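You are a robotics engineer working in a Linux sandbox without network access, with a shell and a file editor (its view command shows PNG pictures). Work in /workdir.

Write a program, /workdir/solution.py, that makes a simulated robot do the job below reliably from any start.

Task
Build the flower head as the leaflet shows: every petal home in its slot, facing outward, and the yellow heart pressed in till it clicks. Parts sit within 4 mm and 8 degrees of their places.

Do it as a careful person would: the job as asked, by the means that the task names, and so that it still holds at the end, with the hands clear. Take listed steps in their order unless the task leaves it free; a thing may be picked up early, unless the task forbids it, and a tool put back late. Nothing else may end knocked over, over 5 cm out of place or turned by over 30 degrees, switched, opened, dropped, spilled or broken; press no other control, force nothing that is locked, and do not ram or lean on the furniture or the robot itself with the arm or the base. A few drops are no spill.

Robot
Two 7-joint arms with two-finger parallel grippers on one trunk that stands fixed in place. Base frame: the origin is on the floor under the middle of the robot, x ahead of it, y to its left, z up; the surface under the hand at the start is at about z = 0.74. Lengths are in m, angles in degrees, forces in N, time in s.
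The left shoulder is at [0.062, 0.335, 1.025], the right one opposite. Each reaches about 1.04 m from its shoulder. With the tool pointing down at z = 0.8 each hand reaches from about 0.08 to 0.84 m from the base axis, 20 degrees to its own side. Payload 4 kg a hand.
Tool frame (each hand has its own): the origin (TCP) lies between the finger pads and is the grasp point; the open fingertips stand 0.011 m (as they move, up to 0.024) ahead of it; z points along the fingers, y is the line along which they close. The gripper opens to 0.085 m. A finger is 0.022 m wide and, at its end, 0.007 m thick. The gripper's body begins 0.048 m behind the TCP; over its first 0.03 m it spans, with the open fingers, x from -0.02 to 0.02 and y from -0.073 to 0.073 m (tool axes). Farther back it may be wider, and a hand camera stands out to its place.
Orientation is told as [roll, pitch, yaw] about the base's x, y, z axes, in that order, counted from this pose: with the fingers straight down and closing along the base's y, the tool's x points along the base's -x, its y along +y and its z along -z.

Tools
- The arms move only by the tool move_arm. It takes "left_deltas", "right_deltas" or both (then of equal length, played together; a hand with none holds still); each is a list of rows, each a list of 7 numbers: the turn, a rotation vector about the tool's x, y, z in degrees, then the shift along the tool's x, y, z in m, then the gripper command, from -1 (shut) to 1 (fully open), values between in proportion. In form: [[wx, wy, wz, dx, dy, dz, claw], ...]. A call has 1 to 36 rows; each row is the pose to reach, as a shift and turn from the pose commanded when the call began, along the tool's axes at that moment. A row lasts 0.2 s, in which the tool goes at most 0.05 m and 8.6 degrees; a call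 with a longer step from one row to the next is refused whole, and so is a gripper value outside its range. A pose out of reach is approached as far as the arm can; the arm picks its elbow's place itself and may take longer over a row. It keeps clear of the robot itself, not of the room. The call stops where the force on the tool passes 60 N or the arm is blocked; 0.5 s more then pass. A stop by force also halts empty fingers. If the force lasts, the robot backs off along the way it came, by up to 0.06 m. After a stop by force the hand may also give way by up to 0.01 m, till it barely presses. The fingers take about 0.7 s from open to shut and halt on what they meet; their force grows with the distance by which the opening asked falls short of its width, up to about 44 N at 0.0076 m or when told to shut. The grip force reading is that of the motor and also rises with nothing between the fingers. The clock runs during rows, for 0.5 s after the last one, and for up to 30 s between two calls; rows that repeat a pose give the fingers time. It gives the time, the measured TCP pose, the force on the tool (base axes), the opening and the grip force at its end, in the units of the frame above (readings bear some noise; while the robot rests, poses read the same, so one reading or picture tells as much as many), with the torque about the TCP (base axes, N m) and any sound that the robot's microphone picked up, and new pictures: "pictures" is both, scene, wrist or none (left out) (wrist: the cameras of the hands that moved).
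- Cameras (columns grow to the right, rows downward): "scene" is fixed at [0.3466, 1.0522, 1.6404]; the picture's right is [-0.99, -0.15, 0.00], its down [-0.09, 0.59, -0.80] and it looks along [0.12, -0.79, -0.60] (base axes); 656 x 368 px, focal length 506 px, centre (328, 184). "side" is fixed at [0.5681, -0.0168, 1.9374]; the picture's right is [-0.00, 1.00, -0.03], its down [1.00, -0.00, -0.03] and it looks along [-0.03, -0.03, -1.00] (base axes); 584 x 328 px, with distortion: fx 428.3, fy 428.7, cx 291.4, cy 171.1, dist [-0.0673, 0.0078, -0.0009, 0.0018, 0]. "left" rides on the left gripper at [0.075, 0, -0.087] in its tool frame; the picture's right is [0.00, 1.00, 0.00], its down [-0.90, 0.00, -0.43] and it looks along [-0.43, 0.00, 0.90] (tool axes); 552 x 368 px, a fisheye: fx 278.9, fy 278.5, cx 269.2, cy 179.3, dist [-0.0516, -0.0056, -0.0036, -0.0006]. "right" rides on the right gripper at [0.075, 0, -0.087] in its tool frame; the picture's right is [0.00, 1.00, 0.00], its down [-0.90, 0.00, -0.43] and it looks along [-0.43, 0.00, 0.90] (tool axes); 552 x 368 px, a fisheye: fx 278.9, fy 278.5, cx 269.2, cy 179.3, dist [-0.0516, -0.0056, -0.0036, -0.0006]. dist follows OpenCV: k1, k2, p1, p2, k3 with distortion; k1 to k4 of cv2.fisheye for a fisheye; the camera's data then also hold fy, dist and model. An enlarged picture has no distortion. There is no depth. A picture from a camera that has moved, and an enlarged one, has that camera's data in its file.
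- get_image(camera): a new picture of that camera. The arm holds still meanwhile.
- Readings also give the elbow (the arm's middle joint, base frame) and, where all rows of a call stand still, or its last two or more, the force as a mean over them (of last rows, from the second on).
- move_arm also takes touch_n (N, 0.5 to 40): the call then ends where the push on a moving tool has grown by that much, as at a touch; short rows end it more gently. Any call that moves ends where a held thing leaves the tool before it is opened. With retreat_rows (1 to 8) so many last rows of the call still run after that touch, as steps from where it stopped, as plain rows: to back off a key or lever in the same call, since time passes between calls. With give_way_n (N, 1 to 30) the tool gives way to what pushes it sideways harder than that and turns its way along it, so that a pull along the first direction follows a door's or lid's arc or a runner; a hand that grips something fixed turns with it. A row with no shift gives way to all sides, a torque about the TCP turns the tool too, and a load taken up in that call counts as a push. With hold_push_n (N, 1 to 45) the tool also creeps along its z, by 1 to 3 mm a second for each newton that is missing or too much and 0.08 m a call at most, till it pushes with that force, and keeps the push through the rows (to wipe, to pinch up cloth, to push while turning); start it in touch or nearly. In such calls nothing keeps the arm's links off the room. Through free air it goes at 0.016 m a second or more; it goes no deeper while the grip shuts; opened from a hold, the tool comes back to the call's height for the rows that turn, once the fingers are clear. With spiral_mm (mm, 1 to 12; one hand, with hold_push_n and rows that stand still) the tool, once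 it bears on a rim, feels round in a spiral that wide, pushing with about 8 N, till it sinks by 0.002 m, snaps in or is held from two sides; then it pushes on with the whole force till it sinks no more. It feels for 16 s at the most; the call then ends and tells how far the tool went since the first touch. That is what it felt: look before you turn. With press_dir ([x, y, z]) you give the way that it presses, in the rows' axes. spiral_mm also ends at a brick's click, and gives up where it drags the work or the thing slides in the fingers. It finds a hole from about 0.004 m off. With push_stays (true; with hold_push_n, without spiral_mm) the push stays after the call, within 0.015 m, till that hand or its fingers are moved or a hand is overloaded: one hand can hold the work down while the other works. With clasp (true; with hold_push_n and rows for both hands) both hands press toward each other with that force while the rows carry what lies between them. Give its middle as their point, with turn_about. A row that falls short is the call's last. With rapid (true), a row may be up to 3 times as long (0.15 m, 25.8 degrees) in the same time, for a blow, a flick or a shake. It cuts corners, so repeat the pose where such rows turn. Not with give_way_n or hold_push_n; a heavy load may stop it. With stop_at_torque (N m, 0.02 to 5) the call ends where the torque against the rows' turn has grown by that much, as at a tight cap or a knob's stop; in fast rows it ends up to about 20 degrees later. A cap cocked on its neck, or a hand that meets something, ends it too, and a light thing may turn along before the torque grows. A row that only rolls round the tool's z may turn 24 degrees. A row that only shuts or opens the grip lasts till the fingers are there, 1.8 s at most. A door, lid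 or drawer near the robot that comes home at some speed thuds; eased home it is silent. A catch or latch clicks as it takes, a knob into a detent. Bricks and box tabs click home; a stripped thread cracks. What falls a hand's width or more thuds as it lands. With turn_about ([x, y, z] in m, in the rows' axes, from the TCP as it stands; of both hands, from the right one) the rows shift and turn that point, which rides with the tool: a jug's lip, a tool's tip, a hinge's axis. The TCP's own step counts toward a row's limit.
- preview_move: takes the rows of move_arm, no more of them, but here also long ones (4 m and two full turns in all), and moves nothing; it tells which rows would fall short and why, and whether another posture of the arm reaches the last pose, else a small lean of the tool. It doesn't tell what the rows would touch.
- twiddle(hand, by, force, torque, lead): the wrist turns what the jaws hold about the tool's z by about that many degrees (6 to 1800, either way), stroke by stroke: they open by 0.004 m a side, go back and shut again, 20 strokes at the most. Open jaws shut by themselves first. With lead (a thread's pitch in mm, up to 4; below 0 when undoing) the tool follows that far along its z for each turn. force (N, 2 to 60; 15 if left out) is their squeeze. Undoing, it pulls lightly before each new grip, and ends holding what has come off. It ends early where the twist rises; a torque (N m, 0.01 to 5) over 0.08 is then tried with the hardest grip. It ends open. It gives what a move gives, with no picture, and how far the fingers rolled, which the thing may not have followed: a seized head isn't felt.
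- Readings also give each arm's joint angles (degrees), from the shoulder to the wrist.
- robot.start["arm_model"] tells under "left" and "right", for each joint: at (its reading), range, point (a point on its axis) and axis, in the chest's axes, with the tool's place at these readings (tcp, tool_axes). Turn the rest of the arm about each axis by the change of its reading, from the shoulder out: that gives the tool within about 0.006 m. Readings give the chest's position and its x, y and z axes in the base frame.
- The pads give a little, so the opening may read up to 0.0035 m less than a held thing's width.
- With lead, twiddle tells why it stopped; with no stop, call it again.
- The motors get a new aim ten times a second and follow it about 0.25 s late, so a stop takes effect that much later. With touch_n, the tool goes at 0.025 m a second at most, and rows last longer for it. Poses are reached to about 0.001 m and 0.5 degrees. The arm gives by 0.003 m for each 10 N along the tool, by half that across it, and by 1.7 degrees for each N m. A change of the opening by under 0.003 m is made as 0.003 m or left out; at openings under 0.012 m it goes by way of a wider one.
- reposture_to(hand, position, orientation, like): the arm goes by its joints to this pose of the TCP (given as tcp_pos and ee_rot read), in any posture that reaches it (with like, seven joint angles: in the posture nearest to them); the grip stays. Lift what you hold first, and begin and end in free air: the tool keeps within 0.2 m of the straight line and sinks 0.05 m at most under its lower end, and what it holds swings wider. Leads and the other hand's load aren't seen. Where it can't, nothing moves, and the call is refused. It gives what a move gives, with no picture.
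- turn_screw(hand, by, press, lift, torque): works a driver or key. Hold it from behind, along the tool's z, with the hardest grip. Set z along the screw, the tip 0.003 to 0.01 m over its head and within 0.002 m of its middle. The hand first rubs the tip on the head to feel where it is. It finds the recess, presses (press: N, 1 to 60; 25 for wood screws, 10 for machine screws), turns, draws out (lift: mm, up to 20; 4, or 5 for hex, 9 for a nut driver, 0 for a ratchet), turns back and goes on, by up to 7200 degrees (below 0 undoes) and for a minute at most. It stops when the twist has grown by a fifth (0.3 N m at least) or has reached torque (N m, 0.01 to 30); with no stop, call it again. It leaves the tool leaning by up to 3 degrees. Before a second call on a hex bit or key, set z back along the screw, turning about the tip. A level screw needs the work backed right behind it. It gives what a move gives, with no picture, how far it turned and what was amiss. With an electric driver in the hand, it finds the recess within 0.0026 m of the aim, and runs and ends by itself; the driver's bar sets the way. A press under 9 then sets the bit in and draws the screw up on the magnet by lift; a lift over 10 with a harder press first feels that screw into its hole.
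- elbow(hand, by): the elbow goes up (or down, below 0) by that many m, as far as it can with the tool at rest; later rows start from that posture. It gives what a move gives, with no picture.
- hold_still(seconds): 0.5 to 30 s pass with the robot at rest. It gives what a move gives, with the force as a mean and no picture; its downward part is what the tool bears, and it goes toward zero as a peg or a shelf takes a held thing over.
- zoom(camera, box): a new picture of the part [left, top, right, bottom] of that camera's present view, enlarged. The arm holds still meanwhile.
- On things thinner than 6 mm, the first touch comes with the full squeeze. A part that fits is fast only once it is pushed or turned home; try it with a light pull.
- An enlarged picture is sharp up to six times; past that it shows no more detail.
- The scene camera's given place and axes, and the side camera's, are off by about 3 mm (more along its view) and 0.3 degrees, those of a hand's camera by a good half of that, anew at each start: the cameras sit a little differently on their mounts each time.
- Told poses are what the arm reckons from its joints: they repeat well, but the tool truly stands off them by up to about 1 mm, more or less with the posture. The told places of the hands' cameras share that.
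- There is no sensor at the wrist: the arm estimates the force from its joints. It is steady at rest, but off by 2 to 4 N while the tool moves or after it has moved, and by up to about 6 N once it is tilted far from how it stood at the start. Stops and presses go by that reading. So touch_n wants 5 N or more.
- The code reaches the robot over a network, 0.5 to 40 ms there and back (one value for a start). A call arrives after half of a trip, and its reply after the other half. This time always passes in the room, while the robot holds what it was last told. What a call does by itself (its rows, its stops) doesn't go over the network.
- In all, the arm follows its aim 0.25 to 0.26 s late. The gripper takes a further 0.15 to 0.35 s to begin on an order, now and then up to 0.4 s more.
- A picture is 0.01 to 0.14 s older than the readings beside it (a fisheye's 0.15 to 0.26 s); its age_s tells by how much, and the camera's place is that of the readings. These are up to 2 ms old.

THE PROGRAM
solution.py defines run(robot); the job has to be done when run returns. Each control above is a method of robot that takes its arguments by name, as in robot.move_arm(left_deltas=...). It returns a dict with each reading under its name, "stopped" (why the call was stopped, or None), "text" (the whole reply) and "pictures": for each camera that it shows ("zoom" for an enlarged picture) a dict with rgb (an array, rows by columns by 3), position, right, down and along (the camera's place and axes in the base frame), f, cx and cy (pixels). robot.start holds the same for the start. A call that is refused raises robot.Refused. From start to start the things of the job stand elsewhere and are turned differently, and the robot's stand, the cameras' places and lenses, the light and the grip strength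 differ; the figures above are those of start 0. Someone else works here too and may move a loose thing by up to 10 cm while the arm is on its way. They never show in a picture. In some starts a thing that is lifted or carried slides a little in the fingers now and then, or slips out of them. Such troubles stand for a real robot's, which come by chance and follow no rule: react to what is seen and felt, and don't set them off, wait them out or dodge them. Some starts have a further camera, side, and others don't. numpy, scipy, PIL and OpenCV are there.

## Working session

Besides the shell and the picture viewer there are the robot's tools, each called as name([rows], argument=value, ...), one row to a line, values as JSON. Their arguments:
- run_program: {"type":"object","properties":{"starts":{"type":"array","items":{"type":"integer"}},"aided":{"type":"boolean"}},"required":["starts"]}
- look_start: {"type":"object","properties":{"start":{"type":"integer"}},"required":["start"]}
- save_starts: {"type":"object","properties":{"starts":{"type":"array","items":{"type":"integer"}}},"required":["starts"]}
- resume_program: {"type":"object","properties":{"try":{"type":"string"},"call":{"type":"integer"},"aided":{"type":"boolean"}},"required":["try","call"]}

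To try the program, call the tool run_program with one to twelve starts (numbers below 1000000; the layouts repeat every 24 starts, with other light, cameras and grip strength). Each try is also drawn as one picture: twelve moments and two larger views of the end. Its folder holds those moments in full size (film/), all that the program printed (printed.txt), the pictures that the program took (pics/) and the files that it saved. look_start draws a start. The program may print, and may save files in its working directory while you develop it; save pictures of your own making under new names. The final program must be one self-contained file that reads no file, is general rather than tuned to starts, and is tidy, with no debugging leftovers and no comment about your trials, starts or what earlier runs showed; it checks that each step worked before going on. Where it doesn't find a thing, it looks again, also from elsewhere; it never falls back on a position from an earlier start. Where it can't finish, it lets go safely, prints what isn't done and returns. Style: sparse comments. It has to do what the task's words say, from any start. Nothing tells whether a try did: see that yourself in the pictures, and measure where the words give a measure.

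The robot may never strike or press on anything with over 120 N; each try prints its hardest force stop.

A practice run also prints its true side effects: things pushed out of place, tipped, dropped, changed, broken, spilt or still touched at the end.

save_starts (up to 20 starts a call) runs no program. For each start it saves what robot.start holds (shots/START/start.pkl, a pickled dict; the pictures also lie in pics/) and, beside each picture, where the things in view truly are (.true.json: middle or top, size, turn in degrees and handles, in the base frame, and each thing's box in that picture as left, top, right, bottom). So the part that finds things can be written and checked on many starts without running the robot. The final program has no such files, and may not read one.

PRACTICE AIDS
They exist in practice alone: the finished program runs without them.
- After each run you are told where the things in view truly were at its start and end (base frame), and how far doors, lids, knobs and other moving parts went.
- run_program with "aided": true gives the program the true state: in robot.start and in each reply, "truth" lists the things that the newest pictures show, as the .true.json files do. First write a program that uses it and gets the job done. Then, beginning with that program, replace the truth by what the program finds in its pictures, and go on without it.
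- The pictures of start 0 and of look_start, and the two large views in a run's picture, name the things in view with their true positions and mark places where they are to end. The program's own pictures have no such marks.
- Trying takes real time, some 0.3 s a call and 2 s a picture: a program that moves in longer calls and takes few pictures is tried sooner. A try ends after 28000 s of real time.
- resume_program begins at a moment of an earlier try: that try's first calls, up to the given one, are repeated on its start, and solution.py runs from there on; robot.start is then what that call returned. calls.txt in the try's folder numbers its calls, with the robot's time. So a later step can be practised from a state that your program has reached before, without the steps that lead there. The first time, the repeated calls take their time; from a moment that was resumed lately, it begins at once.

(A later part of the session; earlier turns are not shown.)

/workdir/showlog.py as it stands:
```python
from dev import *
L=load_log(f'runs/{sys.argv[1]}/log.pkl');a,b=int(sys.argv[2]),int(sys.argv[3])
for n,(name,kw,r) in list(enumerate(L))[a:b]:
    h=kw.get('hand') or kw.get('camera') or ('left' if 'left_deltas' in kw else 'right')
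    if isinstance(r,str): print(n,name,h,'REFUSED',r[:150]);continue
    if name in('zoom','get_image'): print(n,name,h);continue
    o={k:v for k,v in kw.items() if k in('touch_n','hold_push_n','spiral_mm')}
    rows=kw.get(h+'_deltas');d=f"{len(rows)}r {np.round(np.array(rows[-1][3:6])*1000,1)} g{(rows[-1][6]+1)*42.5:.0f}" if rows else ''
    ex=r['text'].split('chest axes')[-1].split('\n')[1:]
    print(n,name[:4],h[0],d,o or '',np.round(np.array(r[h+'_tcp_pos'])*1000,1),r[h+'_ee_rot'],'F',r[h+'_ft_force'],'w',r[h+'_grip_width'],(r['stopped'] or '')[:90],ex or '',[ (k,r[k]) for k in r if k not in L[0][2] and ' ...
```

```bash
cd /workdir; python showlog.py 047_start61 538 620 | cut -c1-260; ls runs/047_start61 runs/047_start61/film
```

```text
538 move r 10r [-0.   0.  19.2] g0 {'touch_n': 14} [557.9 -75.4 867.1] [-0.2, 0.1, 179.2] F [-0.5, 0.8, 1.0] w 0.0128 stopped in row 9 (right hand): the force on the tool changed by as much as was asked; the  ["stopped in row 9 (right hand): the force on the t
539 move r 1r [0. 0. 0.] g17  [557.9 -75.9 866.9] [-0.2, 0.1, 179.2] F [1.6, 0.1, 1.7] w 0.0167   
540 move r 8r [  0.1  -0.2 -90. ] g17  [557.9 -76.  957.8] [-0.2, 0.1, 179.2] F [-0.2, 1.4, -0.2] w 0.0167   
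541 move r 1r [-0.  0.  0.] g85  [557.2 -76.  956.8] [-0.2, -0.1, 179.2] F [-0.1, 0.7, 0.4] w 0.0851   
542 zoom right
543 move r 2r [  0.1  -0.1 -42.9] g85  [ 557.8  -76.2 1000.2] [-0.2, 0.0, 179.2] F [1.5, 1.4, -1.4] w 0.0851   
544 repo r   [ 829.8 -561.2 1000.9] [49.1, 38.7, 171.3] F [1.3, -0.7, -4.3] w 0.0851   
545 move r 4r [-72.4 -68.3  59.1] g85  [ 829.8 -561.3  884. ] [49.2, 38.7, 171.4] F [2.9, -1.8, -4.2] w 0.0851   
546 move r 4r [-31.5 -29.7  25.7] g85  [ 834.8 -559.4  844. ] [48.8, 39.9, 171.4] F [6.6, -1.2, 6.8] w 0.0856   
547 move r 3r [ 60.1  56.7 -49.1] g85  [ 830.7 -561.7  929.6] [49.2, 38.8, 171.4] F [2.0, -0.7, -3.3] w 0.0851   
548 repo r   [ 503.  -654.5 1122.4] [49.1, 15.4, 151.4] F [1.2, 0.1, -1.7] w 0.0851   
549 repo r   [ 250.1 -559.9 1079.6] [-0.1, 0.1, 140.0] F [0.0, -1.3, 1.1] w 0.0851   
550 move r 2r [0. 0. 0.] g85  [ 250.2 -559.8 1079.7] [0.0, 0.0, 139.9] F [0.2, -1.3, 1.1] w 0.0851   
551 repo l   [ 264.6  324.8 1060.8] [0.0, 34.9, -169.6] F [0.2, -2.6, 0.3] w 0.0847   
552 move l 2r [ 0.  0. -0.] g85  [ 264.6  324.7 1060.7] [0.0, 34.8, -169.6] F [0.3, -2.7, 0.3] w 0.0847   
553 get_image left
554 repo l   [ 395.2  364.8 1060.7] [0.2, 37.9, -169.9] F [0.0, -3.3, -0.5] w 0.0847   
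555 move l 2r [ 0. -0.  0.] g85  [ 394.9  364.9 1060.8] [0.2, 38.0, -169.8] F [0.0, -3.1, -0.5] w 0.0847   
556 get_image left
557 repo l   [380.4 460.6 993.6] [8.6, 15.6, -162.1] F [-0.4, -1.2, 0.4] w 0.0847   
558 repo l   [ 424.6  605.2 1060.2] [0.1, 32.1, -169.8] F [-0.6, -2.8, -0.3] w 0.0847   
559 move l 2r [0. 0. 0.] g85  [ 424.5  605.5 1060.4] [0.2, 32.1, -169.7] F [-0.3, -2.7, -0.2] w 0.0847   
560 get_image left
561 repo l   [ 324.8  724.9 1060.5] [-0.2, 28.0, -169.8] F [0.4, -2.0, 0.2] w 0.0847   
562 move l 2r [0. 0. 0.] g85  [ 324.9  724.7 1060.6] [-0.2, 28.0, -169.8] F [0.4, -2.1, 0.0] w 0.0847   
563 get_image left
564 repo l   [ 195.9  664.6 1060.6] [0.1, 30.1, -169.5] F [0.9, -1.3, -0.3] w 0.0847   
565 move l 2r [-0. -0.  0.] g85  [ 195.1  665.  1060.5] [0.2, 30.0, -169.5] F [0.9, -1.4, 0.3] w 0.0847   
566 get_image left
567 repo l   [ 195.4  465.8 1060.9] [0.2, 32.0, -169.5] F [-0.1, -1.6, 0.8] w 0.0847   
568 move l 2r [-0. -0.  0.] g85  [ 195.4  465.9 1060.8] [0.3, 32.0, -169.5] F [0.0, -1.4, 0.9] w 0.0847   
569 get_image left
570 repo l   [ 250.4  559.8 1080.1] [0.0, 0.1, -140.0] F [0.1, -0.5, 0.3] w 0.0847   
571 move l 2r [0. 0. 0.] g85  [ 250.4  560.  1080.2] [0.0, 0.1, -140.0] F [-0.2, -0.5, 0.1] w 0.0847   
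572 repo r   [ 467.2 -375.9 1063.1] [26.1, 11.5, 165.8] F [2.0, 0.1, -1.3] w 0.0851   
573 repo r   [ 394.3  147.7 1059.9] [0.0, 38.2, -169.7] F [1.2, 0.6, 1.1] w 0.0851   
574 move r 2r [0. 0. 0.] g85  [ 394.6  147.4 1060.2] [0.0, 38.2, -169.7] F [1.3, 0.6, 0.7] w 0.0851   
575 get_image right
576 repo r   [ 426.8   20.2 1017.9] [0.2, 26.9, -170.8] F [1.4, -1.2, -0.8] w 0.0851   
577 repo r   [ 425.   -92.5 1060.2] [-0.3, 32.0, -170.0] F [1.0, -0.8, 0.9] w 0.0851   
578 move r 2r [ 0. -0.  0.] g85  [ 425.   -92.6 1060.2] [-0.3, 32.0, -170.0] F [1.1, -0.8, 0.9] w 0.0851   
579 get_image right
580 repo r   [ 324.7 -212.9 1060.5] [-0.1, 28.1, -169.8] F [-0.1, -1.6, -0.1] w 0.0851   
581 move r 2r [-0.  0.  0.] g85  [ 324.8 -212.9 1060.2] [-0.1, 28.1, -169.8] F [-0.1, -1.6, 0.0] w 0.0851   
582 get_image right
583 repo r   [ 194.8 -153.2 1060.1] [-0.1, 29.9, -169.7] F [3.2, -1.1, -0.5] w 0.0851   
584 move r 2r [ 0.  0. -0.] g85  [ 194.9 -153.1 1060.2] [-0.1, 29.9, -169.7] F [3.1, -1.2, -0.7] w 0.0851   
585 get_image right
586 repo r   [ 409.8 -480.4  930.2] [1.0, 7.0, 175.9] F [-0.7, 1.2, 2.1] w 0.0851   
587 move r 3r [-6.5 -1.  50.9] g85  [ 409.5 -480.6  878.7] [1.1, 7.0, 175.9] F [2.4, 0.1, 2.0] w 0.0851   
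588 move r 4r [-5.9 -0.9 46.3] g85  [ 408.6 -480.1  832.1] [1.1, 7.0, 175.9] F [0.6, 0.3, 0.7] w 0.0851   
589 zoom right
590 move r 1r [-0.  0.  0.] g29  [ 408.7 -480.1  832.3] [1.1, 7.0, 175.9] F [0.7, 0.4, 0.6] w 0.0293   
591 move r 2r [ 0.9  1.5 14.8] g29  [ 412.  -482.6  817. ] [0.3, 7.6, 175.8] F [0.4, -0.5, 1.5] w 0.0293   
592 move r 8r [ 0. -0. 40.] g29 {'touch_n': 9} [ 417.  -482.8  777.7] [0.3, 7.6, 175.8] F [1.4, -0.1, 0.7] w 0.0293   
593 move r 1r [ 0.  0. -0.] g0  [ 417.3 -482.8  778.1] [0.3, 7.6, 175.8] F [2.2, -0.7, -0.6] w 0.0128   
594 move r 2r [ 1.   0.1 -7.9] g0  [ 417.4 -482.8  785.9] [0.3, 7.6, 175.8] F [0.7, 0.0, -0.2] w 0.0128   
595 move r 6r [ 11.9   0.8 -92.5] g0  [ 416.3 -482.8  879.7] [0.2, 7.6, 175.9] F [0.0, 0.1, 0.9] w 0.0128   
596 move r 4r [  15.4    1.  -119.6] g0  [ 415.7 -483.1 1000.1] [0.4, 7.6, 175.8] F [0.3, 0.0, 0.5] w 0.0128   
597 repo r   [ 536.3 -111.8 1017.3] [5.8, 0.5, -117.1] F [1.2, -0.9, 0.8] w 0.0128   
598 repo r   [ 292.7  262.2 1000.1] [0.2, 4.0, -59.9] F [0.3, -0.3, 1.0] w 0.0128   
599 move r 5r [ -9.6   0.  137.6] g0  [292.7 261.6 862.1] [0.2, 4.0, -60.0] F [1.1, -0.3, 2.8] w 0.0128   
600 move r 3r [-4.2  0.  59.9] g0  [292.8 262.3 802.2] [0.3, 4.0, -60.0] F [0.3, 2.0, 1.0] w 0.0128   
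601 move r 7r [-1.4  0.  20. ] g0 {'touch_n': 7} [292.7 262.1 781.4] [0.2, 3.9, -60.0] F [-0.6, 0.5, 1.5] w 0.0128   
602 move r 1r [0. 0. 0.] g17  [292.5 262.2 782.1] [0.2, 3.9, -60.0] F [-0.6, 0.2, 0.2] w 0.0167  ['heard: thud'] [('heard', 'thud')]
603 move r 8r [  4.2   0.  -89.9] g17  [293.6 259.8 872.3] [0.2, 4.0, -60.0] F [0.7, -0.3, 0.4] w 0.0167   
604 move r 1r [ 0.  0. -0.] g85  [293.8 259.8 872.1] [0.2, 3.9, -60.0] F [0.7, -0.2, 0.6] w 0.0851   
605 move r 2r [  4.    0.  -57.9] g85  [293.7 260.2 929.6] [0.2, 4.0, -60.0] F [0.5, 1.8, -0.2] w 0.0851   
606 repo r   [397.  206.1 958. ] [-0.2, -9.9, 171.0] F [0.7, 1.4, 0.7] w 0.0851   
607 move r 2r [-0.  0.  0.] g85  [396.9 206.2 957.9] [-0.2, -9.9, 171.0] F [0.8, 1.4, 0.7] w 0.0851   
608 zoom right
609 repo r   [304.1 139.1 957.1] [-0.2, -9.9, 81.2] F [1.4, 0.2, 0.4] w 0.0851   
610 move r 2r [0. 0. 0.] g85  [304.3 138.8 957.3] [-0.1, -9.9, 81.2] F [1.4, 0.1, 0.5] w 0.0851   
611 zoom right
612 repo r   [252.5 171.1 958.1] [0.1, -9.9, 35.9] F [0.4, -1.2, 1.2] w 0.0851   
613 move r 2r [-0.  0.  0.] g85  [252.5 171.  957.9] [0.1, -9.9, 35.9] F [0.4, -1.2, 1.3] w 0.0851   
614 zoom right
615 repo r   [ 462.4 -232.8 1109.2] [18.4, -11.8, -93.4] F [1.2, -0.4, -0.3] w 0.0851   
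616 repo r   [ 249.8 -560.4 1080.3] [0.0, 0.0, 139.9] F [0.1, 1.6, 1.3] w 0.0851   
617 move r 2r [0. 0. 0.] g85  [ 249.9 -560.2 1080.4] [0.1, 0.0, 139.9] F [0.1, 1.5, 1.4] w 0.0851   
618 repo l   [ 270.9  461.4 1040.6] [25.5, 14.8, -162.2] F [-0.1, -1.4, -0.1] w 0.0847   
619 repo l   [ 274.2  353.1 1060.7] [0.1, 34.9, 166.3] F [-0.1, -2.2, -0.5] w 0.0847   
runs/047_start61:
calls.txt
film
film.png
log.pkl
pics
printed.txt
solution.py
states.pkl
trace.txt

runs/047_start61/film:
00_0s.png
01_50s.png
02_93s.png
03_140s.png
04_267s.png
05_379s.png
06_522s.png
07_738s.png
08_1030s.png
09_1250s.png
10_1476s.png
11_1736s.png
```

```bash
cd /workdir; cat t43.py | head -60; cat devtail.py; python showlog.py 047_start61 0 100 | cut -c1-200 | grep -v "move . 2r" | head -120
```

```text
from dev import *
def states(run):
    f=open(f'runs/{run}/states.pkl','rb');S=[]
    while True:
        try:S.append(pickle.load(f))
        except Exception:break
    return S
def job_at(run,n,k=0):
    s=[pickle.loads(s) for m,s in states(run) if m==n][k]
    j=Job.__new__(Job);j.__dict__.update(s);return j
if __name__=='__main__':
    j=job_at('036_start14',489);arm=j.arms[1];part=arm.held;w=j.world
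    print(arm.aim[:3,3],tilt(arm.aim),arm.joints,j.arms[0].aim[:3,3], 'board',w.board[:3,3],'leaflet',w.leaflet[:3,3])
    _,pose,rest=j.planner().best_spot(arm,part,arm.grip,np.zeros(1))
    tool=pose@arm.grip.settled;goal=raised(tool,HOVER);print(goal[:3,3],tilt(goal))
    obstacles=j.obstacles();partner=j.partner(arm);avoid=partner.body(partner.joints)
    for route in routes(arm,goal,(tool,)):
        postures=np.array([q for _,q in route]);ahead=[arm.nearest(p,postures[-1]) for p in (goal,tool)]
        postures=np.r_[postures,ahead[:1]]
        way=np.array([arm.body(q) for a,b in zip(postures,postures[1:]) for q in np.linspace(a,b,int(np.abs(b-a).max()/4)+2)])
        d,i=obstacles.query(way[...,:3]);room=d-way[...,3]
        needed=np.clip(room[[0,-1]].min(0)-0.003,-0.01,0.012)
        k=np.unravel_index((room-needed).argmin(),room.shape)
        print([p[:3,3].round(3).tolist() for p,_ in route],np.round(postures[[0,-1]]),'gap',round(ball_gap(np.concatenate(way),avoid),3),'worst',k,len(way),round(room[k],3),round(needed[k[1]],3),obstacles.data[i[k]])
    print(w.clutter[norm(w.clutter[:,:2]-arm.aim[:2,3],axis=1)<0.25].shape)


# ======== development wrapper (not part of the final program)
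import pickle, time, traceback, os, sys, types
RESUME = None


def _pack(reply):
    if not isinstance(reply, dict):
        return reply
    out = dict(reply)
    if out.get("pictures"):
        out["pictures"] = {k: {**p, "rgb": cv2.imencode(".png", p["rgb"])[1]} for k, p in out["pictures"].items()}
    return out


class _Recorder:
    def __init__(self, robot):
        self.robot, self.start, self.Refused = robot, robot.start, robot.Refused
        self.file = open("log.pkl", "wb")
        self.n = self.refused = 0
        pickle.dump(("start", {}, _pack(robot.start)), self.file)

    def __getattr__(self, name):
        def call(**kw):
            self.n += 1
            try:
                reply = getattr(self.robot, name)(**kw)
            except self.Refused as e:
                self.refused += 1
                pickle.dump((name, kw, str(e)), self.file); self.file.flush()
                raise
            pickle.dump((name, kw, _pack(reply)), self.file); self.file.flush()
            return reply
        return call


_core = sys.modules["core"] = types.ModuleType("core")
for _c in (Thing, World, Arm, Grip, Taking):
    _c.__module__ = "core"
    setattr(_core, _c.__name__, _c)
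_run, _step, _print = run, Job.step, print
_rec = []


def print(*args):
    with open("trace.txt", "a") as f:
        _print(f"[{_rec[0].n}]", *args, file=f)
    if str(args[0]).startswith(("Setback", "Not fin", "The flower", "All parts")):
        _print(f"[{_rec[0].n}]", *args)


def _saving_step(self):
    try:
        return _saving_step2(self)
    except (Setback, Stuck, self.robot.Refused):
        raise
    except Exception:
        _print(traceback.format_exc())
        raise


def _saving_step2(self):
    lenses = [arm.lens for arm in self.arms]
    for arm in self.arms:
        arm.lens = {k: v for k, v in arm.lens.items() if k != "rgb"}
    state = {k: v for k, v in self.__dict__.items() if k != "robot"}
    with open("states.pkl", "ab") as f:
        pickle.dump((self.robot.n, pickle.dumps(state)), f)
    for arm, lens in zip(self.arms, lenses):
        arm.lens = lens
    return _step(self)


Job.step = _saving_step


def _delta(a, b):
    return (difference(np.eye(4), inv(a) @ b) * np.repeat([1000, 57.3], 3)).round(1)


def _wrap(name, before=None, after=None, cls=Job):
    plain = getattr(cls, name)

    def wrapped(self, *args, **kw):
        note = before and before(self, *args)
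        result = plain(self, *args, **kw)
        if after:
            after(self, result, note, *args)
        return result
    setattr(cls, name, wrapped)


_fits = []
_fit, _fit_part = fit, World.fit_part


def fit(*args, **kw):
    _fits[:] = _fits[-3:] + [_fit(*args, **kw)]
    return _fits[-1]


_wrap("fit_part", None, lambda s, r, n, thing, *a: setattr(World, "last", (round(r, 2), thing.pose)), World)
_wrap("survey", None, lambda s, *a: print("found", dict(Counter(t.kind for t in s.world.loose)), [(t.kind, (t.pose[:3, 3] * 1000).round().tolist(), Rotation.from_matrix(t.pose[:3, :3]).as_euler("ZXY", degrees=True).round().tolist()) for t in s.world.loose if not t.sunk]))
_wrap("approach", lambda s, p: print("PICK", p.arm.name, NAMES[p.part.kind], p.part.sunk, p.grip.hold, p.grip.lean, p.grip.skew, round(tilt(p.tool)), p.offset[:3, 3] / MM, round(p.cost, 1), p.direct))
_wrap("find_hub_again", lambda s, *a: print("hub again"))
_wrap("inspect", lambda s, arm, *a: arm.grip.settled, lambda s, r, was, arm, *a: print("hover", r, round(_fits[-1].support, 2), _fits[-1].count, _delta(inv(was), inv(arm.grip.settled))))
_wrap("look_down", None, lambda s, r, *a: r or print("look_down FAILED"))
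_wrap("insert", None, lambda s, r, n, arm, *a: print("in" if r else "NOT IN", difference(s.seat_tool(arm, *a), arm.tool)[:3] / MM))
_wrap("press", None, lambda s, r, n, arm, force: force > PRESS_N and print("press", force, s.clicked))
_wrap("press_from_above", lambda *a: print("FROM ABOVE"))
_wrap("is_home", None, lambda s, r, n, slot, views: (not r or World.last[0] < 0.6 - 0.15 * (slot[0] == HEART) or apart(s.world.seated[slot].pose, World.last[1])[0] > 2 * MM) and print("   home?", r, slot, len(views), World.last[0], _delta(s.world.seated[slot].pose, World.last[1])))
_wrap("lay_down", None, lambda s, *a: print("laid"))


def run(robot):
    np.set_printoptions(precision=1, suppress=True, linewidth=170)
    rec = _Recorder(robot)
    _rec[:] = [rec]
    if os.environ.get("X") or RESUME:
        def init(self, robot):
            with open(f"/workdir/runs/{RESUME[0]}/states.pkl", "rb") as f:
                while (entry := pickle.load(f))[0] != RESUME[1]:
                    pass
            self.__dict__.update(pickle.loads(entry[1]), robot=robot)
            for arm in self.arms:
                arm.lens["rgb"] = np.zeros((368, 552, 3), np.uint8)
        Job.__init__ = init
    try:
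        _run(rec)
    except Exception:
        _print(traceback.format_exc())
    _print("cpu", round(time.process_time()), "calls", rec.n, "refused", rec.refused)
_wrap("follow_up", lambda s, u: print("unexplained", [(p * 1000).round() for p, k in u][:5], "missing", s.world.missing()))
_wrap("look_for", None, lambda s, r, n, arm, guess, kinds: guess.pose[2, 2] == 1 and print("look_for", guess.middle * 1000, r and (r.kind, r.middle * 1000)))
0 star r   [ 434.  -327.5 1092.9] [0.1, 0.0, 0.0] F [0.0, 0.0, 0.0] w 0.0851   
1 repo r   [ 249.9 -559.8 1079.9] [-0.1, 0.0, 140.2] F [1.4, 0.4, -0.6] w 0.0851   
3 repo l   [ 453.2    5.6 1060.3] [-0.1, 35.1, 179.9] F [0.1, -2.1, -0.1] w 0.0851   
5 get_image left
6 repo l   [ 583.    46.1 1059.7] [0.0, 37.7, -179.8] F [-0.4, -2.0, 0.8] w 0.0851   
8 get_image left
9 repo l   [ 613.   285.2 1060.5] [-0.3, 31.9, 179.9] F [-0.7, -1.9, 0.8] w 0.0851   
11 get_image left
12 repo l   [ 513.1  405.6 1060.2] [-0.1, 28.1, -179.9] F [0.9, -1.2, -0.9] w 0.0851   
14 get_image left
15 repo l   [ 437.   382.2 1014.7] [-5.2, 18.0, 176.6] F [1.5, -1.8, 0.0] w 0.0851   
16 repo l   [ 383.3  345.8 1059.8] [0.0, 29.9, -180.0] F [-0.3, -1.5, -0.2] w 0.0851   
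18 get_image left
19 repo l   [ 383.3  145.6 1060. ] [0.0, 32.0, -180.0] F [0.2, -0.5, -0.8] w 0.0851   
21 get_image left
22 repo l   [ 249.9  560.3 1080.1] [-0.1, 0.1, -139.9] F [0.5, -1.0, -0.6] w 0.0851   
24 repo r   [ 452.8 -154.5 1059.8] [0.2, 35.0, -179.8] F [1.5, -2.1, 0.4] w 0.0851   
26 get_image right
27 repo r   [ 583.4 -194.  1059.4] [0.1, 37.8, -179.7] F [0.8, -3.1, -2.0] w 0.0851   
29 get_image right
30 repo r   [ 613.3 -434.6 1060.2] [-0.1, 32.1, 180.0] F [0.5, -1.2, -1.5] w 0.0851   
32 get_image right
33 repo r   [ 513.1 -554.2 1060. ] [-0.1, 28.2, -180.0] F [2.2, -1.0, -1.2] w 0.0851   
35 get_image right
36 repo r   [ 383.5 -494.5 1060.2] [0.2, 30.0, 180.0] F [0.5, -0.9, -0.3] w 0.0851   
38 get_image right
39 repo r   [ 383.4 -294.6 1059.3] [0.1, 32.0, 179.9] F [1.6, -2.0, -0.5] w 0.0851   
41 get_image right
42 repo r   [ 560.2 -134.2  998. ] [13.6, 8.1, -57.9] F [-1.6, -0.6, 0.7] w 0.0851   
44 zoom right
45 repo r   [ 484.2 -108.6  981.5] [2.7, 25.7, -154.1] F [-0.6, -1.3, -0.5] w 0.0851   
47 zoom right
48 repo r   [514.3 -33.8 993.7] [-14.4, 13.0, 107.0] F [-0.2, -1.3, -1.1] w 0.0851   
50 zoom right
51 repo r   [ 250.2 -560.  1080.3] [0.0, 0.0, 140.1] F [0.9, 0.3, 0.4] w 0.0851   
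53 repo l   [560.3 -17.1 997.5] [-13.6, 8.0, 57.8] F [-0.7, -0.9, 0.0] w 0.0851   
55 zoom left
56 repo l   [484.3 -41.7 981.3] [-2.9, 25.9, 153.8] F [0.9, -1.0, -1.3] w 0.0851   
58 zoom left
59 repo l   [ 514.5 -117.2  992.9] [14.3, 13.2, -107.2] F [1.4, -1.7, 0.1] w 0.0851   
61 zoom left
62 repo l   [ 297.5  342.  1059.5] [-0.1, 35.0, -160.7] F [0.9, -1.5, 0.1] w 0.0851   
64 get_image left
65 repo l   [ 428.1  381.8 1060.3] [0.0, 37.9, -160.8] F [0.7, -2.1, -0.1] w 0.0851   
67 get_image left
68 repo l   [ 397.8  465.  1009.4] [0.5, 16.5, -157.6] F [0.2, -1.9, 0.6] w 0.0851   
69 repo l   [ 458.   622.1 1060.2] [-0.1, 31.8, -160.6] F [0.0, -1.6, -0.3] w 0.0851   
71 get_image left
72 repo l   [ 358.3  742.1 1059.6] [-0.1, 27.8, -160.8] F [-0.4, -1.0, -0.9] w 0.0851   
74 get_image left
75 repo l   [ 228.  682. 1060.] [-0.2, 29.9, -160.7] F [0.7, -2.2, 1.1] w 0.0851   
77 get_image left
78 repo l   [ 228.   482.3 1059.5] [0.0, 32.2, -160.7] F [0.7, -1.6, 0.6] w 0.0851   
80 get_image left
81 repo l   [ 250.   559.9 1080.5] [0.0, 0.0, -140.1] F [0.1, -0.6, -0.2] w 0.0851   
83 repo r   [ 465.1 -278.6 1157.1] [14.9, 30.2, 170.4] F [1.3, -2.5, -2.0] w 0.0851   
84 repo r   [ 298.1  171.1 1060.1] [0.1, 35.0, -160.6] F [-0.6, -3.0, -0.7] w 0.0851   
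86 get_image right
87 repo r   [ 429.   130.6 1059.9] [0.1, 37.9, -160.8] F [0.2, -1.3, 0.3] w 0.0851   
89 get_image right
90 repo r   [ 457.9 -109.8 1060.1] [0.1, 31.8, -160.7] F [1.1, -1.0, -0.1] w 0.0851   
92 get_image right
93 repo r   [ 402.6 -206.1 1009.3] [9.7, 17.1, -157.2] F [0.7, -2.3, 1.5] w 0.0851   
94 repo r   [ 357.9 -228.8 1060.4] [0.0, 28.0, -160.6] F [0.6, -1.5, 0.5] w 0.0851   
96 get_image right
97 repo r   [ 228.4 -169.1 1059.9] [0.2, 30.1, -160.4] F [0.5, -0.4, 0.1] w 0.0851   
99 get_image right
```

View /workdir/runs/047_start61/film.png

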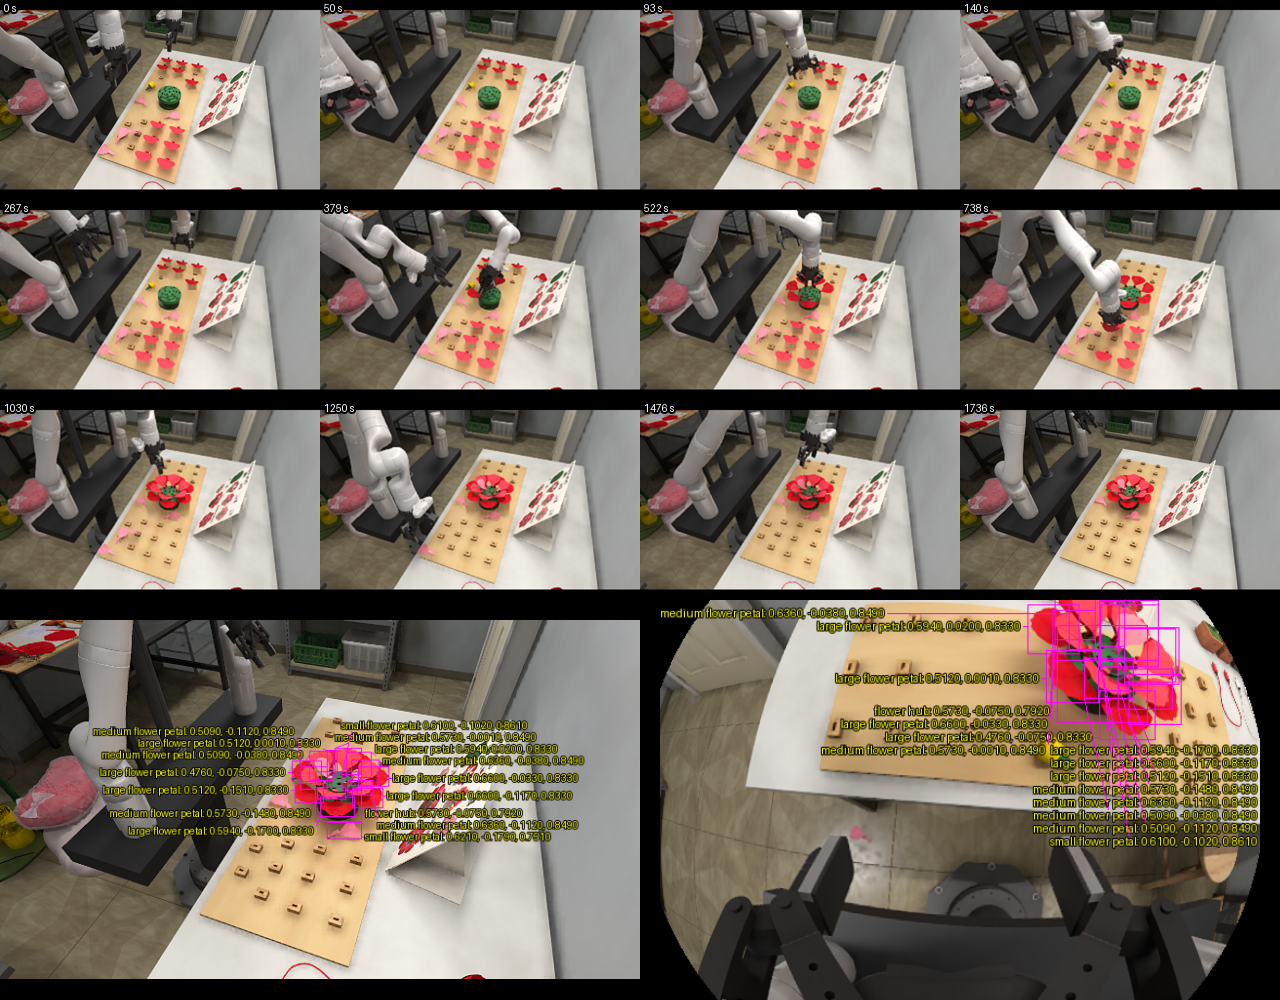

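```bash
cd /workdir; cat src/b_vision.py; cat dev.py
```

```text
# ---------------------------------------------------------------- pictures

PALENESS = (0.21, 0.45)  # between the shades of large, medium and small petals


class View:
    """A picture with its camera, its colour maps and the robot's own parts that it shows."""

    def __init__(self, picture, mount, grippers=(), links=()):
        self.picture, self.mount = picture, mount
        self.grippers, self.links = grippers, links
        self.size = picture["rgb"].shape[:2]
        self.focal = np.array([picture["f"], picture.get("fy", picture["f"])])
        self.centre = np.array([picture["cx"], picture["cy"]]) - 0.5
        self.fisheye = picture.get("model") == "fisheye"
        self.told = shift(*picture["position"])
        u, _, vt = np.linalg.svd(np.c_[picture["right"], picture["down"], picture["along"]])
        self.told[:3, :3] = u @ vt
        self.drawn = {}

    @property
    def camera(self):
        return self.told @ self.mount

    @property
    def eye(self):
        return self.camera[:3, 3]

    def project(self, points):
        camera = self.camera
        local = (points - camera[:3, 3]) @ camera[:3, :3]
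        flat, depth = local[..., :2], local[..., 2:]
        if not self.fisheye:
            return np.clip(flat / np.maximum(depth, 1e-4) * self.focal + self.centre, -9e3, 9e3)
        radius = np.maximum(norm(flat, axis=-1, keepdims=True), 1e-9)
        angle = np.arctan2(radius, depth)
        bend = np.polyval([*self.picture["dist"][::-1], 1], np.minimum(angle, 1.2) ** 2)
        return flat * (angle * bend / radius) * self.focal + self.centre

    def scale(self, point):
        """Pixels to the metre at that point."""
        return self.focal[0] / norm(point - self.eye)

    def sees(self, point):
        return bool(sample(self.clear, self.project(point)))

    @cached_property
    def colours(self):
        red, green, blue = cv2.split(self.picture["rgb"].astype(np.float32))
        return {"petal": (red + blue) / 2 - green, "pale": (green + blue) / 2,
                "green": green - (red + blue) / 2, "yellow": 0.55 * green - blue}

    @cached_property
    def masks(self):
        smooth = cv2.GaussianBlur(self.picture["rgb"].astype(np.float32), (0, 0), 0.7)
        red, green, blue = cv2.split(smooth + 8)
        warm, cool = np.log(red / green), np.log(blue / green)
        masks = {"petal": (warm + 0.8 * cool > 0.22) & (warm > 0.15) & (red > 60),
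                 "green": (warm < -0.3) & (cool < -0.15) & (green > 40),
                 "yellow": (cool + 1.5 * np.abs(warm) < -0.38) & (np.abs(warm) < 0.3)
                 | (cool < -1.5) & (np.abs(warm - 0.2) < 0.65),
                 "wood": (np.abs(warm - 0.22) < 0.17) & (np.abs(cool + 0.42) < 0.27) & (red > 90),
                 "grey": (np.abs(warm) < 0.16) & (np.abs(cool) < 0.2) & (green > 75)}
        return {name: mask.astype(np.uint8) for name, mask in masks.items()}

    @cached_property
    def shades(self):
        """The kind of part that each pixel's colour points to; the petals grow paler inward."""
        red, green, blue = cv2.split(cv2.GaussianBlur(self.picture["rgb"], (0, 0), 0.7) + 0.5)
        kinds = np.digitize((green + blue) / (2 * red), PALENESS) * self.masks["petal"]
        kinds[self.masks["yellow"] > 0] = HEART
        return cv2.erode(kinds.astype(np.uint8), np.ones((3, 3)))

    @cached_property
    def clear(self):
        """Where the picture shows the room and not the robot or the lens's border."""
        return self.beside(self.grippers)

    def beside(self, grippers):
        hidden = np.zeros(self.size, np.uint8)
        camera = self.camera
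        for tool, opening in grippers:
            for box in apply(tool, box_points(opening, 3)):
                box = box[(box - camera[:3, 3]) @ camera[:3, 2] > 12 * MM]
                if len(box) > 2:
                    fill(hidden, self.project(box))
        for point in self.links:
            if (point - camera[:3, 3]) @ camera[:3, 2] > 0.03:
                fill(hidden, self.project(point + circle(0.05, 0, 8) @ camera[:3, :3].T))
        if self.fisheye:
            pixels = grid(*map(np.arange, self.size))[..., ::-1]
            hidden[norm((pixels - self.centre) / self.focal, axis=2) > 0.96] = 1
        return 1 - cv2.dilate(hidden, np.ones((7, 7)), borderValue=1)

    def blocked(self, points):
        """Whether a gripper stands between the camera and each of the points."""
        hit = np.zeros(len(points), bool)
        for tool, opening in self.grippers:
            centres, halves, axes = gripper_boxes(opening)
            start, end = ((apply(inv(tool), at) - centres[:, None]) @ axes
                          for at in (points, [self.eye]))
            walls = np.multiply.outer((-1, 1), halves[:, None] + 2 * MM)
            near, far = np.sort((walls - start) / (end - start + 1e-12), 0)
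            hit |= (near.max(2).clip(0) < far.min(2).clip(max=0.85)).any(0)
        return hit

    def draw(self, thing, colour=None):
        """The mask of the thing, or of its cells of one colour."""
        key = thing.kind, thing.sunk, colour, thing.pose.tobytes(), self.mount.tobytes()
        if key not in self.drawn:
            if len(self.drawn) > 45:
                self.drawn.clear()
            cells = [cell for shade, cell in thing.shape.cells if colour in (None, shade)
                     and not (thing.sunk and cell[:, 2].max() <= 0)]
            pixels = self.project(apply(thing.pose, np.concatenate(cells)))
            mask, first = np.zeros(self.size, np.uint8), 0
            if (pixels.max(0) > 0).all() and (pixels.min(0) < self.size[::-1]).all():
                for cell in cells:
                    fill(mask, pixels[first:first + len(cell)])
                    first += len(cell)
            self.drawn[key] = np.packbits(mask, axis=1)
        return np.unpackbits(self.drawn[key], axis=1, count=self.size[1])

    def cover(self, things):
        mask = np.zeros(self.size, np.uint8)
        for thing in things:
            mask |= self.draw(thing)
        return mask


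def fill(mask, pixels):
    cv2.fillConvexPoly(mask, cv2.convexHull((pixels * 16).astype(np.int32)), 1, shift=4)


def sample(image, pixels):
    column, row = np.moveaxis(np.rint(pixels).astype(int), -1, 0)
    inside = (row >= 0) & (row < image.shape[0]) & (column >= 0) & (column < image.shape[1])
    return image[row * inside, column * inside] * inside


def grow(mask, pixels):
    return cv2.dilate(mask, np.ones((2 * int(pixels) + 1,) * 2, np.uint8))


def find_edges(image, pixels, normals, reach):
    """How far along each normal the image falls most steeply; nan where it doesn't."""
    steps = np.arange(-reach - 3, reach + 3.01, 0.5)
    lines = (pixels[:, None] + steps[:, None] * normals[:, None]).astype(np.float32)
    values = cv2.remap(image, lines, None, cv2.INTER_LINEAR, borderMode=cv2.BORDER_REPLICATE)
    slope = -2 * gaussian_filter1d(values, 2, axis=1, order=1)
    before, here, after = slope[:, 5:-7], slope[:, 6:-6], slope[:, 7:-5]
    steps = steps[6:-6]
    merit = here * (here >= before) * (here > after) * np.exp(-0.7 * (steps / (reach + 1)) ** 2)
    best = np.arange(len(pixels)), merit.argmax(1)
    bend = np.minimum(before[best] - 2 * here[best] + after[best], -1e-6)
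    offset = steps[best[1]] + np.clip(0.25 * (before[best] - after[best]) / bend, -0.5, 0.5)
    return np.where((merit[best] > 0) & (here[best] > 3), offset, np.nan)


class Sight:
    """What one view can tell about one thing among others."""

    def __init__(self, view, thing, others):
        self.view = view
        self.scale = view.scale(thing.middle)
        low = BOARD_Z + 0.06
        darker = [o for o in others if HUB < o.kind < thing.kind < HEART]
        front = [o for o in others if o.kind >= thing.kind or (thing.held and o in darker)
                 or (thing.middle[2] < low and (thing.kind == HEART or o.middle[2] > low))]
        clear = view.beside(()) if thing.held else view.clear
        self.free = clear & (1 - grow(view.cover(front), 1 + self.scale * MM))
        self.behind = view.cover([o for o in darker if o not in front])

    def edges(self, thing, reach):
        """Outline points, their pixel gain for a shift, and the offset of the edge seen there."""
        view, shape, axes = self.view, thing.shape, thing.pose[:3, :3]
        a, b, face, other_face, inward = shape.edges.transpose(1, 0, 2)
        toward = apply(inv(thing.pose), view.eye) - a
        outline = (toward * face).sum(1) * (toward * other_face).sum(1) <= 0
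        if thing.sunk:
            outline &= np.minimum(a[:, 2], b[:, 2]) >= 0
        counts = np.clip(norm(b - a, axis=1) / max(3 / self.scale, 1.5 * MM), 1, 12).astype(int)
        counts *= outline
        which = np.repeat(np.arange(len(a)), counts)
        share = (np.arange(len(which)) - (np.cumsum(counts) - counts)[which] + 0.5) / counts[which]
        points = apply(thing.pose, a[which] + share[:, None] * (b - a)[which])
        pixels = view.project(points)
        gains = (view.project(points[:, None] + 1e-5 * np.eye(3)) - pixels[:, None]) / 1e-5
        along = unit(np.einsum("ni,nij->nj", (b - a)[which] @ axes.T, gains))
        normals = along[:, ::-1] * [1, -1]
        gains = np.einsum("nij,nj->ni", gains, normals)
        sign = -np.sign((gains * (inward[which] @ axes.T)).sum(1))[:, None]
        normals, gains = normals * sign, gains * sign
        outside = pixels + normals * (2 + 0.4 * MM * self.scale)
        keep = sample(self.free, outside) & sample(self.free, pixels - 2 * normals) > 0
        if thing.kind != HUB:
            keep &= sample(view.draw(thing), outside) == 0
        if thing.held:
            keep &= ~view.blocked(points)
        colours = np.where(sample(self.behind, outside), "pale", shape.edge_colours[which])
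        offsets = np.full(len(points), np.nan)
        for colour in set(colours[keep]):
            chosen = keep & (colours == colour)
            offsets[chosen] = find_edges(view.colours[colour], pixels[chosen], normals[chosen],
                                         int(np.clip(reach * self.scale, 2, 45)))
        return points[keep], gains[keep], offsets[keep]


@dataclass
class Match:
    support: float  # share of the outline that lies on an edge in the pictures
    count: float


def fit(thing, views, others, leeway, reaches, axes=np.eye(3), slop=0.7, mount=None, riders=()):
    """Moves the thing till its outline lies on the edges in the views.

    leeway: how far it may be off along and about the axes (mm, degrees). reaches: the search
    width of each round (mm). slop: how far each camera may be off (mm). A mount that is given
    is corrected too. The outlines of riders, which sit loosely on the thing, count less."""
    if not views:
        return Match(0.0, 0)
    sights = [(n, member, Sight(view, member, [o for o in others if o is not member]))
              for (n, view), member in product(enumerate(views), (thing, *riders))]
    sigma = np.r_[np.multiply(leeway[:3], MM), np.radians(leeway[3:]), [2 * MM] * 3, [0.003] * 3,
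                  np.repeat(np.broadcast_to(slop, len(views)), 3) * MM]
    whiten = np.diag(1 / sigma)
    whiten[:6, :6] = whiten[:6, :6] @ np.kron(np.eye(2), axes.T)
    prior, start, drift = whiten.T @ whiten, thing.pose, np.zeros(len(sigma))
    for reach in np.multiply(reaches, MM):
        rows, offsets, blurs, trusts = [], [], [], []
        for n, member, sight in sights:
            own, rides = slice(12 + 3 * n, 15 + 3 * n), member is not thing
            pose = moved(thing.pose, drift[own])
            seen = replace(member, pose=pose @ inv(start) @ member.pose if rides else pose)
            points, gains, offset = sight.edges(seen, reach + rides * MM)
            row = np.zeros((len(points), len(sigma)))
            row[:, :6] = np.c_[gains, np.cross(points - pose[:3, 3], gains)]
            row[:, own] = gains
            if mount is not None:
                frame, rays = sight.view.camera[:3, :3], points - sight.view.eye
                row[:, 6:12] = -np.c_[gains @ frame, np.cross(rays, gains) @ frame]
            rows.append(row)
            offsets.append(offset)
            blurs.append(np.full(len(points), 0.45 + (0.25 + 0.5 * rides) * MM * sight.scale))
            trusts.append(np.full(len(points), 0.2 if rides else 1.0))
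        rows, offsets, blurs, trusts = map(np.concatenate, (rows, offsets, blurs, trusts))
        count, found = trusts.sum(), ~np.isnan(offsets)
        rows, offsets = rows[found] / blurs[found, None], offsets[found] / blurs[found]
        drift[:6] = difference(start, thing.pose)
        if mount is not None:
            drift[6:12] = difference(np.eye(4), mount)
        step = np.zeros(len(sigma))
        for slack in (4, 2, 1, 1):
            misses = offsets - rows @ step
            weights = 0.5 * trusts[found] / (1 + (misses / max(1, slack * reach / (5 * MM))) ** 2)
            normal = rows.T @ (rows * weights[:, None]) + prior
            step = np.linalg.solve(normal, rows.T @ (weights * offsets) - prior @ drift)
        drift += step
        thing.pose = moved(thing.pose, step[:3], step[3:6])
        if mount is not None:
            mount[:] = mount @ moved(np.eye(4), step[6:9], step[9:12])
    hits = trusts[found] @ (np.abs(offsets - rows @ step) < 1.3)
    return Match(hits / max(count, 12), count)


def filled(thing, views, others):
    """The share of the thing's visible area that has its colour."""
    right = total = 0.0
    for view in views:
        free = Sight(view, thing, others).free
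        weight = 1 / view.scale(thing.middle) ** 2
        for colour in {shade for shade, _ in thing.shape.cells}:
            area = cv2.erode(view.draw(thing, colour), np.ones((3, 3))) & free
            shown = view.masks[colour] if thing.kind < HEART else (
                view.masks["green"] | view.masks["yellow"])
            right += weight * cv2.countNonZero(area & shown)
            total += weight * cv2.countNonZero(area)
    return right / max(total, 1e-4)


import os
os.environ['OMP_NUM_THREADS']=os.environ['OPENBLAS_NUM_THREADS']='1'
import glob,pickle,time,sys,types
import numpy as np,cv2
from mont import mont
np.set_printoptions(precision=3,suppress=True,linewidth=170)
src=''.join(open(f).read() for f in sorted(glob.glob('/workdir/src/*.py')))
if open('/workdir/core.py').read()!=src:
    open(f'/workdir/core{os.getpid()}.tmp','w').write(src);os.replace(f'/workdir/core{os.getpid()}.tmp','/workdir/core.py')
from core import *
import core
DOWNP=turn('y',180)
def toolpose(r,h): return shift(*r[h+'_tcp_pos'])@turn('xyz',*r[h+'_ee_rot'])@DOWNP
CAM=shift(0.075,0,-0.087);CAM[:3,:3]=np.array([[0,1,0],[-0.9032,0,-0.4293],[-0.4293,0,0.9032]]).T
def load_survey(path):
    S=pickle.load(open(path,'rb'));mounts={'left':np.eye(4),'right':np.eye(4)};V={}
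    for n,r in S[1:]:
        h=n.split('_')[1];v=View(list(r['pictures'].values())[0],mounts[h]);v.grippers=[(v.told@inv(CAM),0.085)];V[n]=v
    return S[0][1],V,mounts
def overlay(v,things,scale=1,clear=True):
    im=cv2.resize(v.picture['rgb'][...,::-1],None,fx=scale,fy=scale,interpolation=cv2.INTER_CUBIC)
    for t in things:
        for e in t.shape.edges:
            u=(v.project(apply(t.pose,e[:2]))+.5)*scale-.5
            if np.abs(u).max()<3000: cv2.line(im,tuple(map(int,u[0]*16)),tuple(map(int,u[1]*16)),[(255,255,0),(255,0,0),(0,0,0),(255,0,255),(0,255,255),(0,255,255)][t.kind],1,cv2.LINE_AA,4)
    if clear:
        c,_=cv2.findContours(cv2.resize(v.clear,None,fx=scale,fy=scale),cv2.RETR_LIST,cv2.CHAIN_APPROX_NONE);cv2.drawContours(im,c,-1,(0,160,255),1)
    return im
def load_log(path):
    L=[];f=open(path,'rb')
    while True:
        try: L.append(pickle.load(f))
        except Exception: break
    return L
def unpack(r):
    if not isinstance(r,dict) or not r.get('pictures'): return r
    r=dict(r);r['pictures']={k:{**p,'rgb':cv2.imdecode(p['rgb'],1)} for k,p in r['pictures'].items()};return r
class Diverged(BaseException): pass
class Replay:
    class Refused(Exception): pass
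    def __init__(s,run,strict=True,stop=None):
        s.log=load_log(f'/workdir/runs/{run}/log.pkl');s.start=unpack(s.log[0][2]);s.n=0;s.last=s.start;s.stop=stop;s.strict=strict
    def __getattr__(s,name):
        def call(**kw):
            s.n+=1
            if s.n>=len(s.log) or s.n==s.stop: raise Diverged('end')
            n,k,r=s.log[s.n]
            if n!=name: raise Diverged(f'{s.n}: {name} instead of {n}')
            if isinstance(r,str): raise s.Refused(r)
            s.last=unpack(r);return s.last
        return call
class Fake:
    """kinematic stand-in without pictures"""
    class Refused(Exception): pass
    def __init__(s,start):
        s.start=start;s.state=dict(start);s.arms={h:Arm(h,start) for h in('left','right')};s.t=0;s.trace=[]
    def put(s,h,T,q):
        s.state=dict(s.state);s.state[h+'_tcp_pos']=T[:3,3].tolist();s.state[h+'_ee_rot']=Rotation.from_matrix((T@DOWN)[:3,:3]).as_euler('xyz',degrees=True).tolist();s.state[h+'_joint angles']=list(q);s.arms[h].read(s.state);return s.state
    def move_arm(s,**kw):
        h='left' if 'left_deltas' in kw else 'right';r=np.array(kw[h+'_deltas'][-1]);a=s.arms[h]
        T=a.tool@moved(np.eye(4),r[3:6],np.radians(r[:3]));s.t+=0.5+0.2*len(kw[h+'_deltas']);s.trace.append(('move',h,T[:3,3]));return s.put(h,T,a.nearest(T,a.joints))
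    def reposture_to(s,hand,position,orientation,like):
        d=np.abs(np.array(like)-s.arms[hand].joints).max();s.t+=1+d/40;s.trace.append(('repo',hand,np.array(position),np.round(like),round(d)));return s.put(hand,shift(*position)@turn('xyz',*orientation)@DOWN,like)
    def get_image(s,camera): return {'pictures':{camera:s.start['pictures'][camera]}}
    def zoom(s,camera,box): return {'pictures':{'zoom':s.start['pictures'][camera]}}
```

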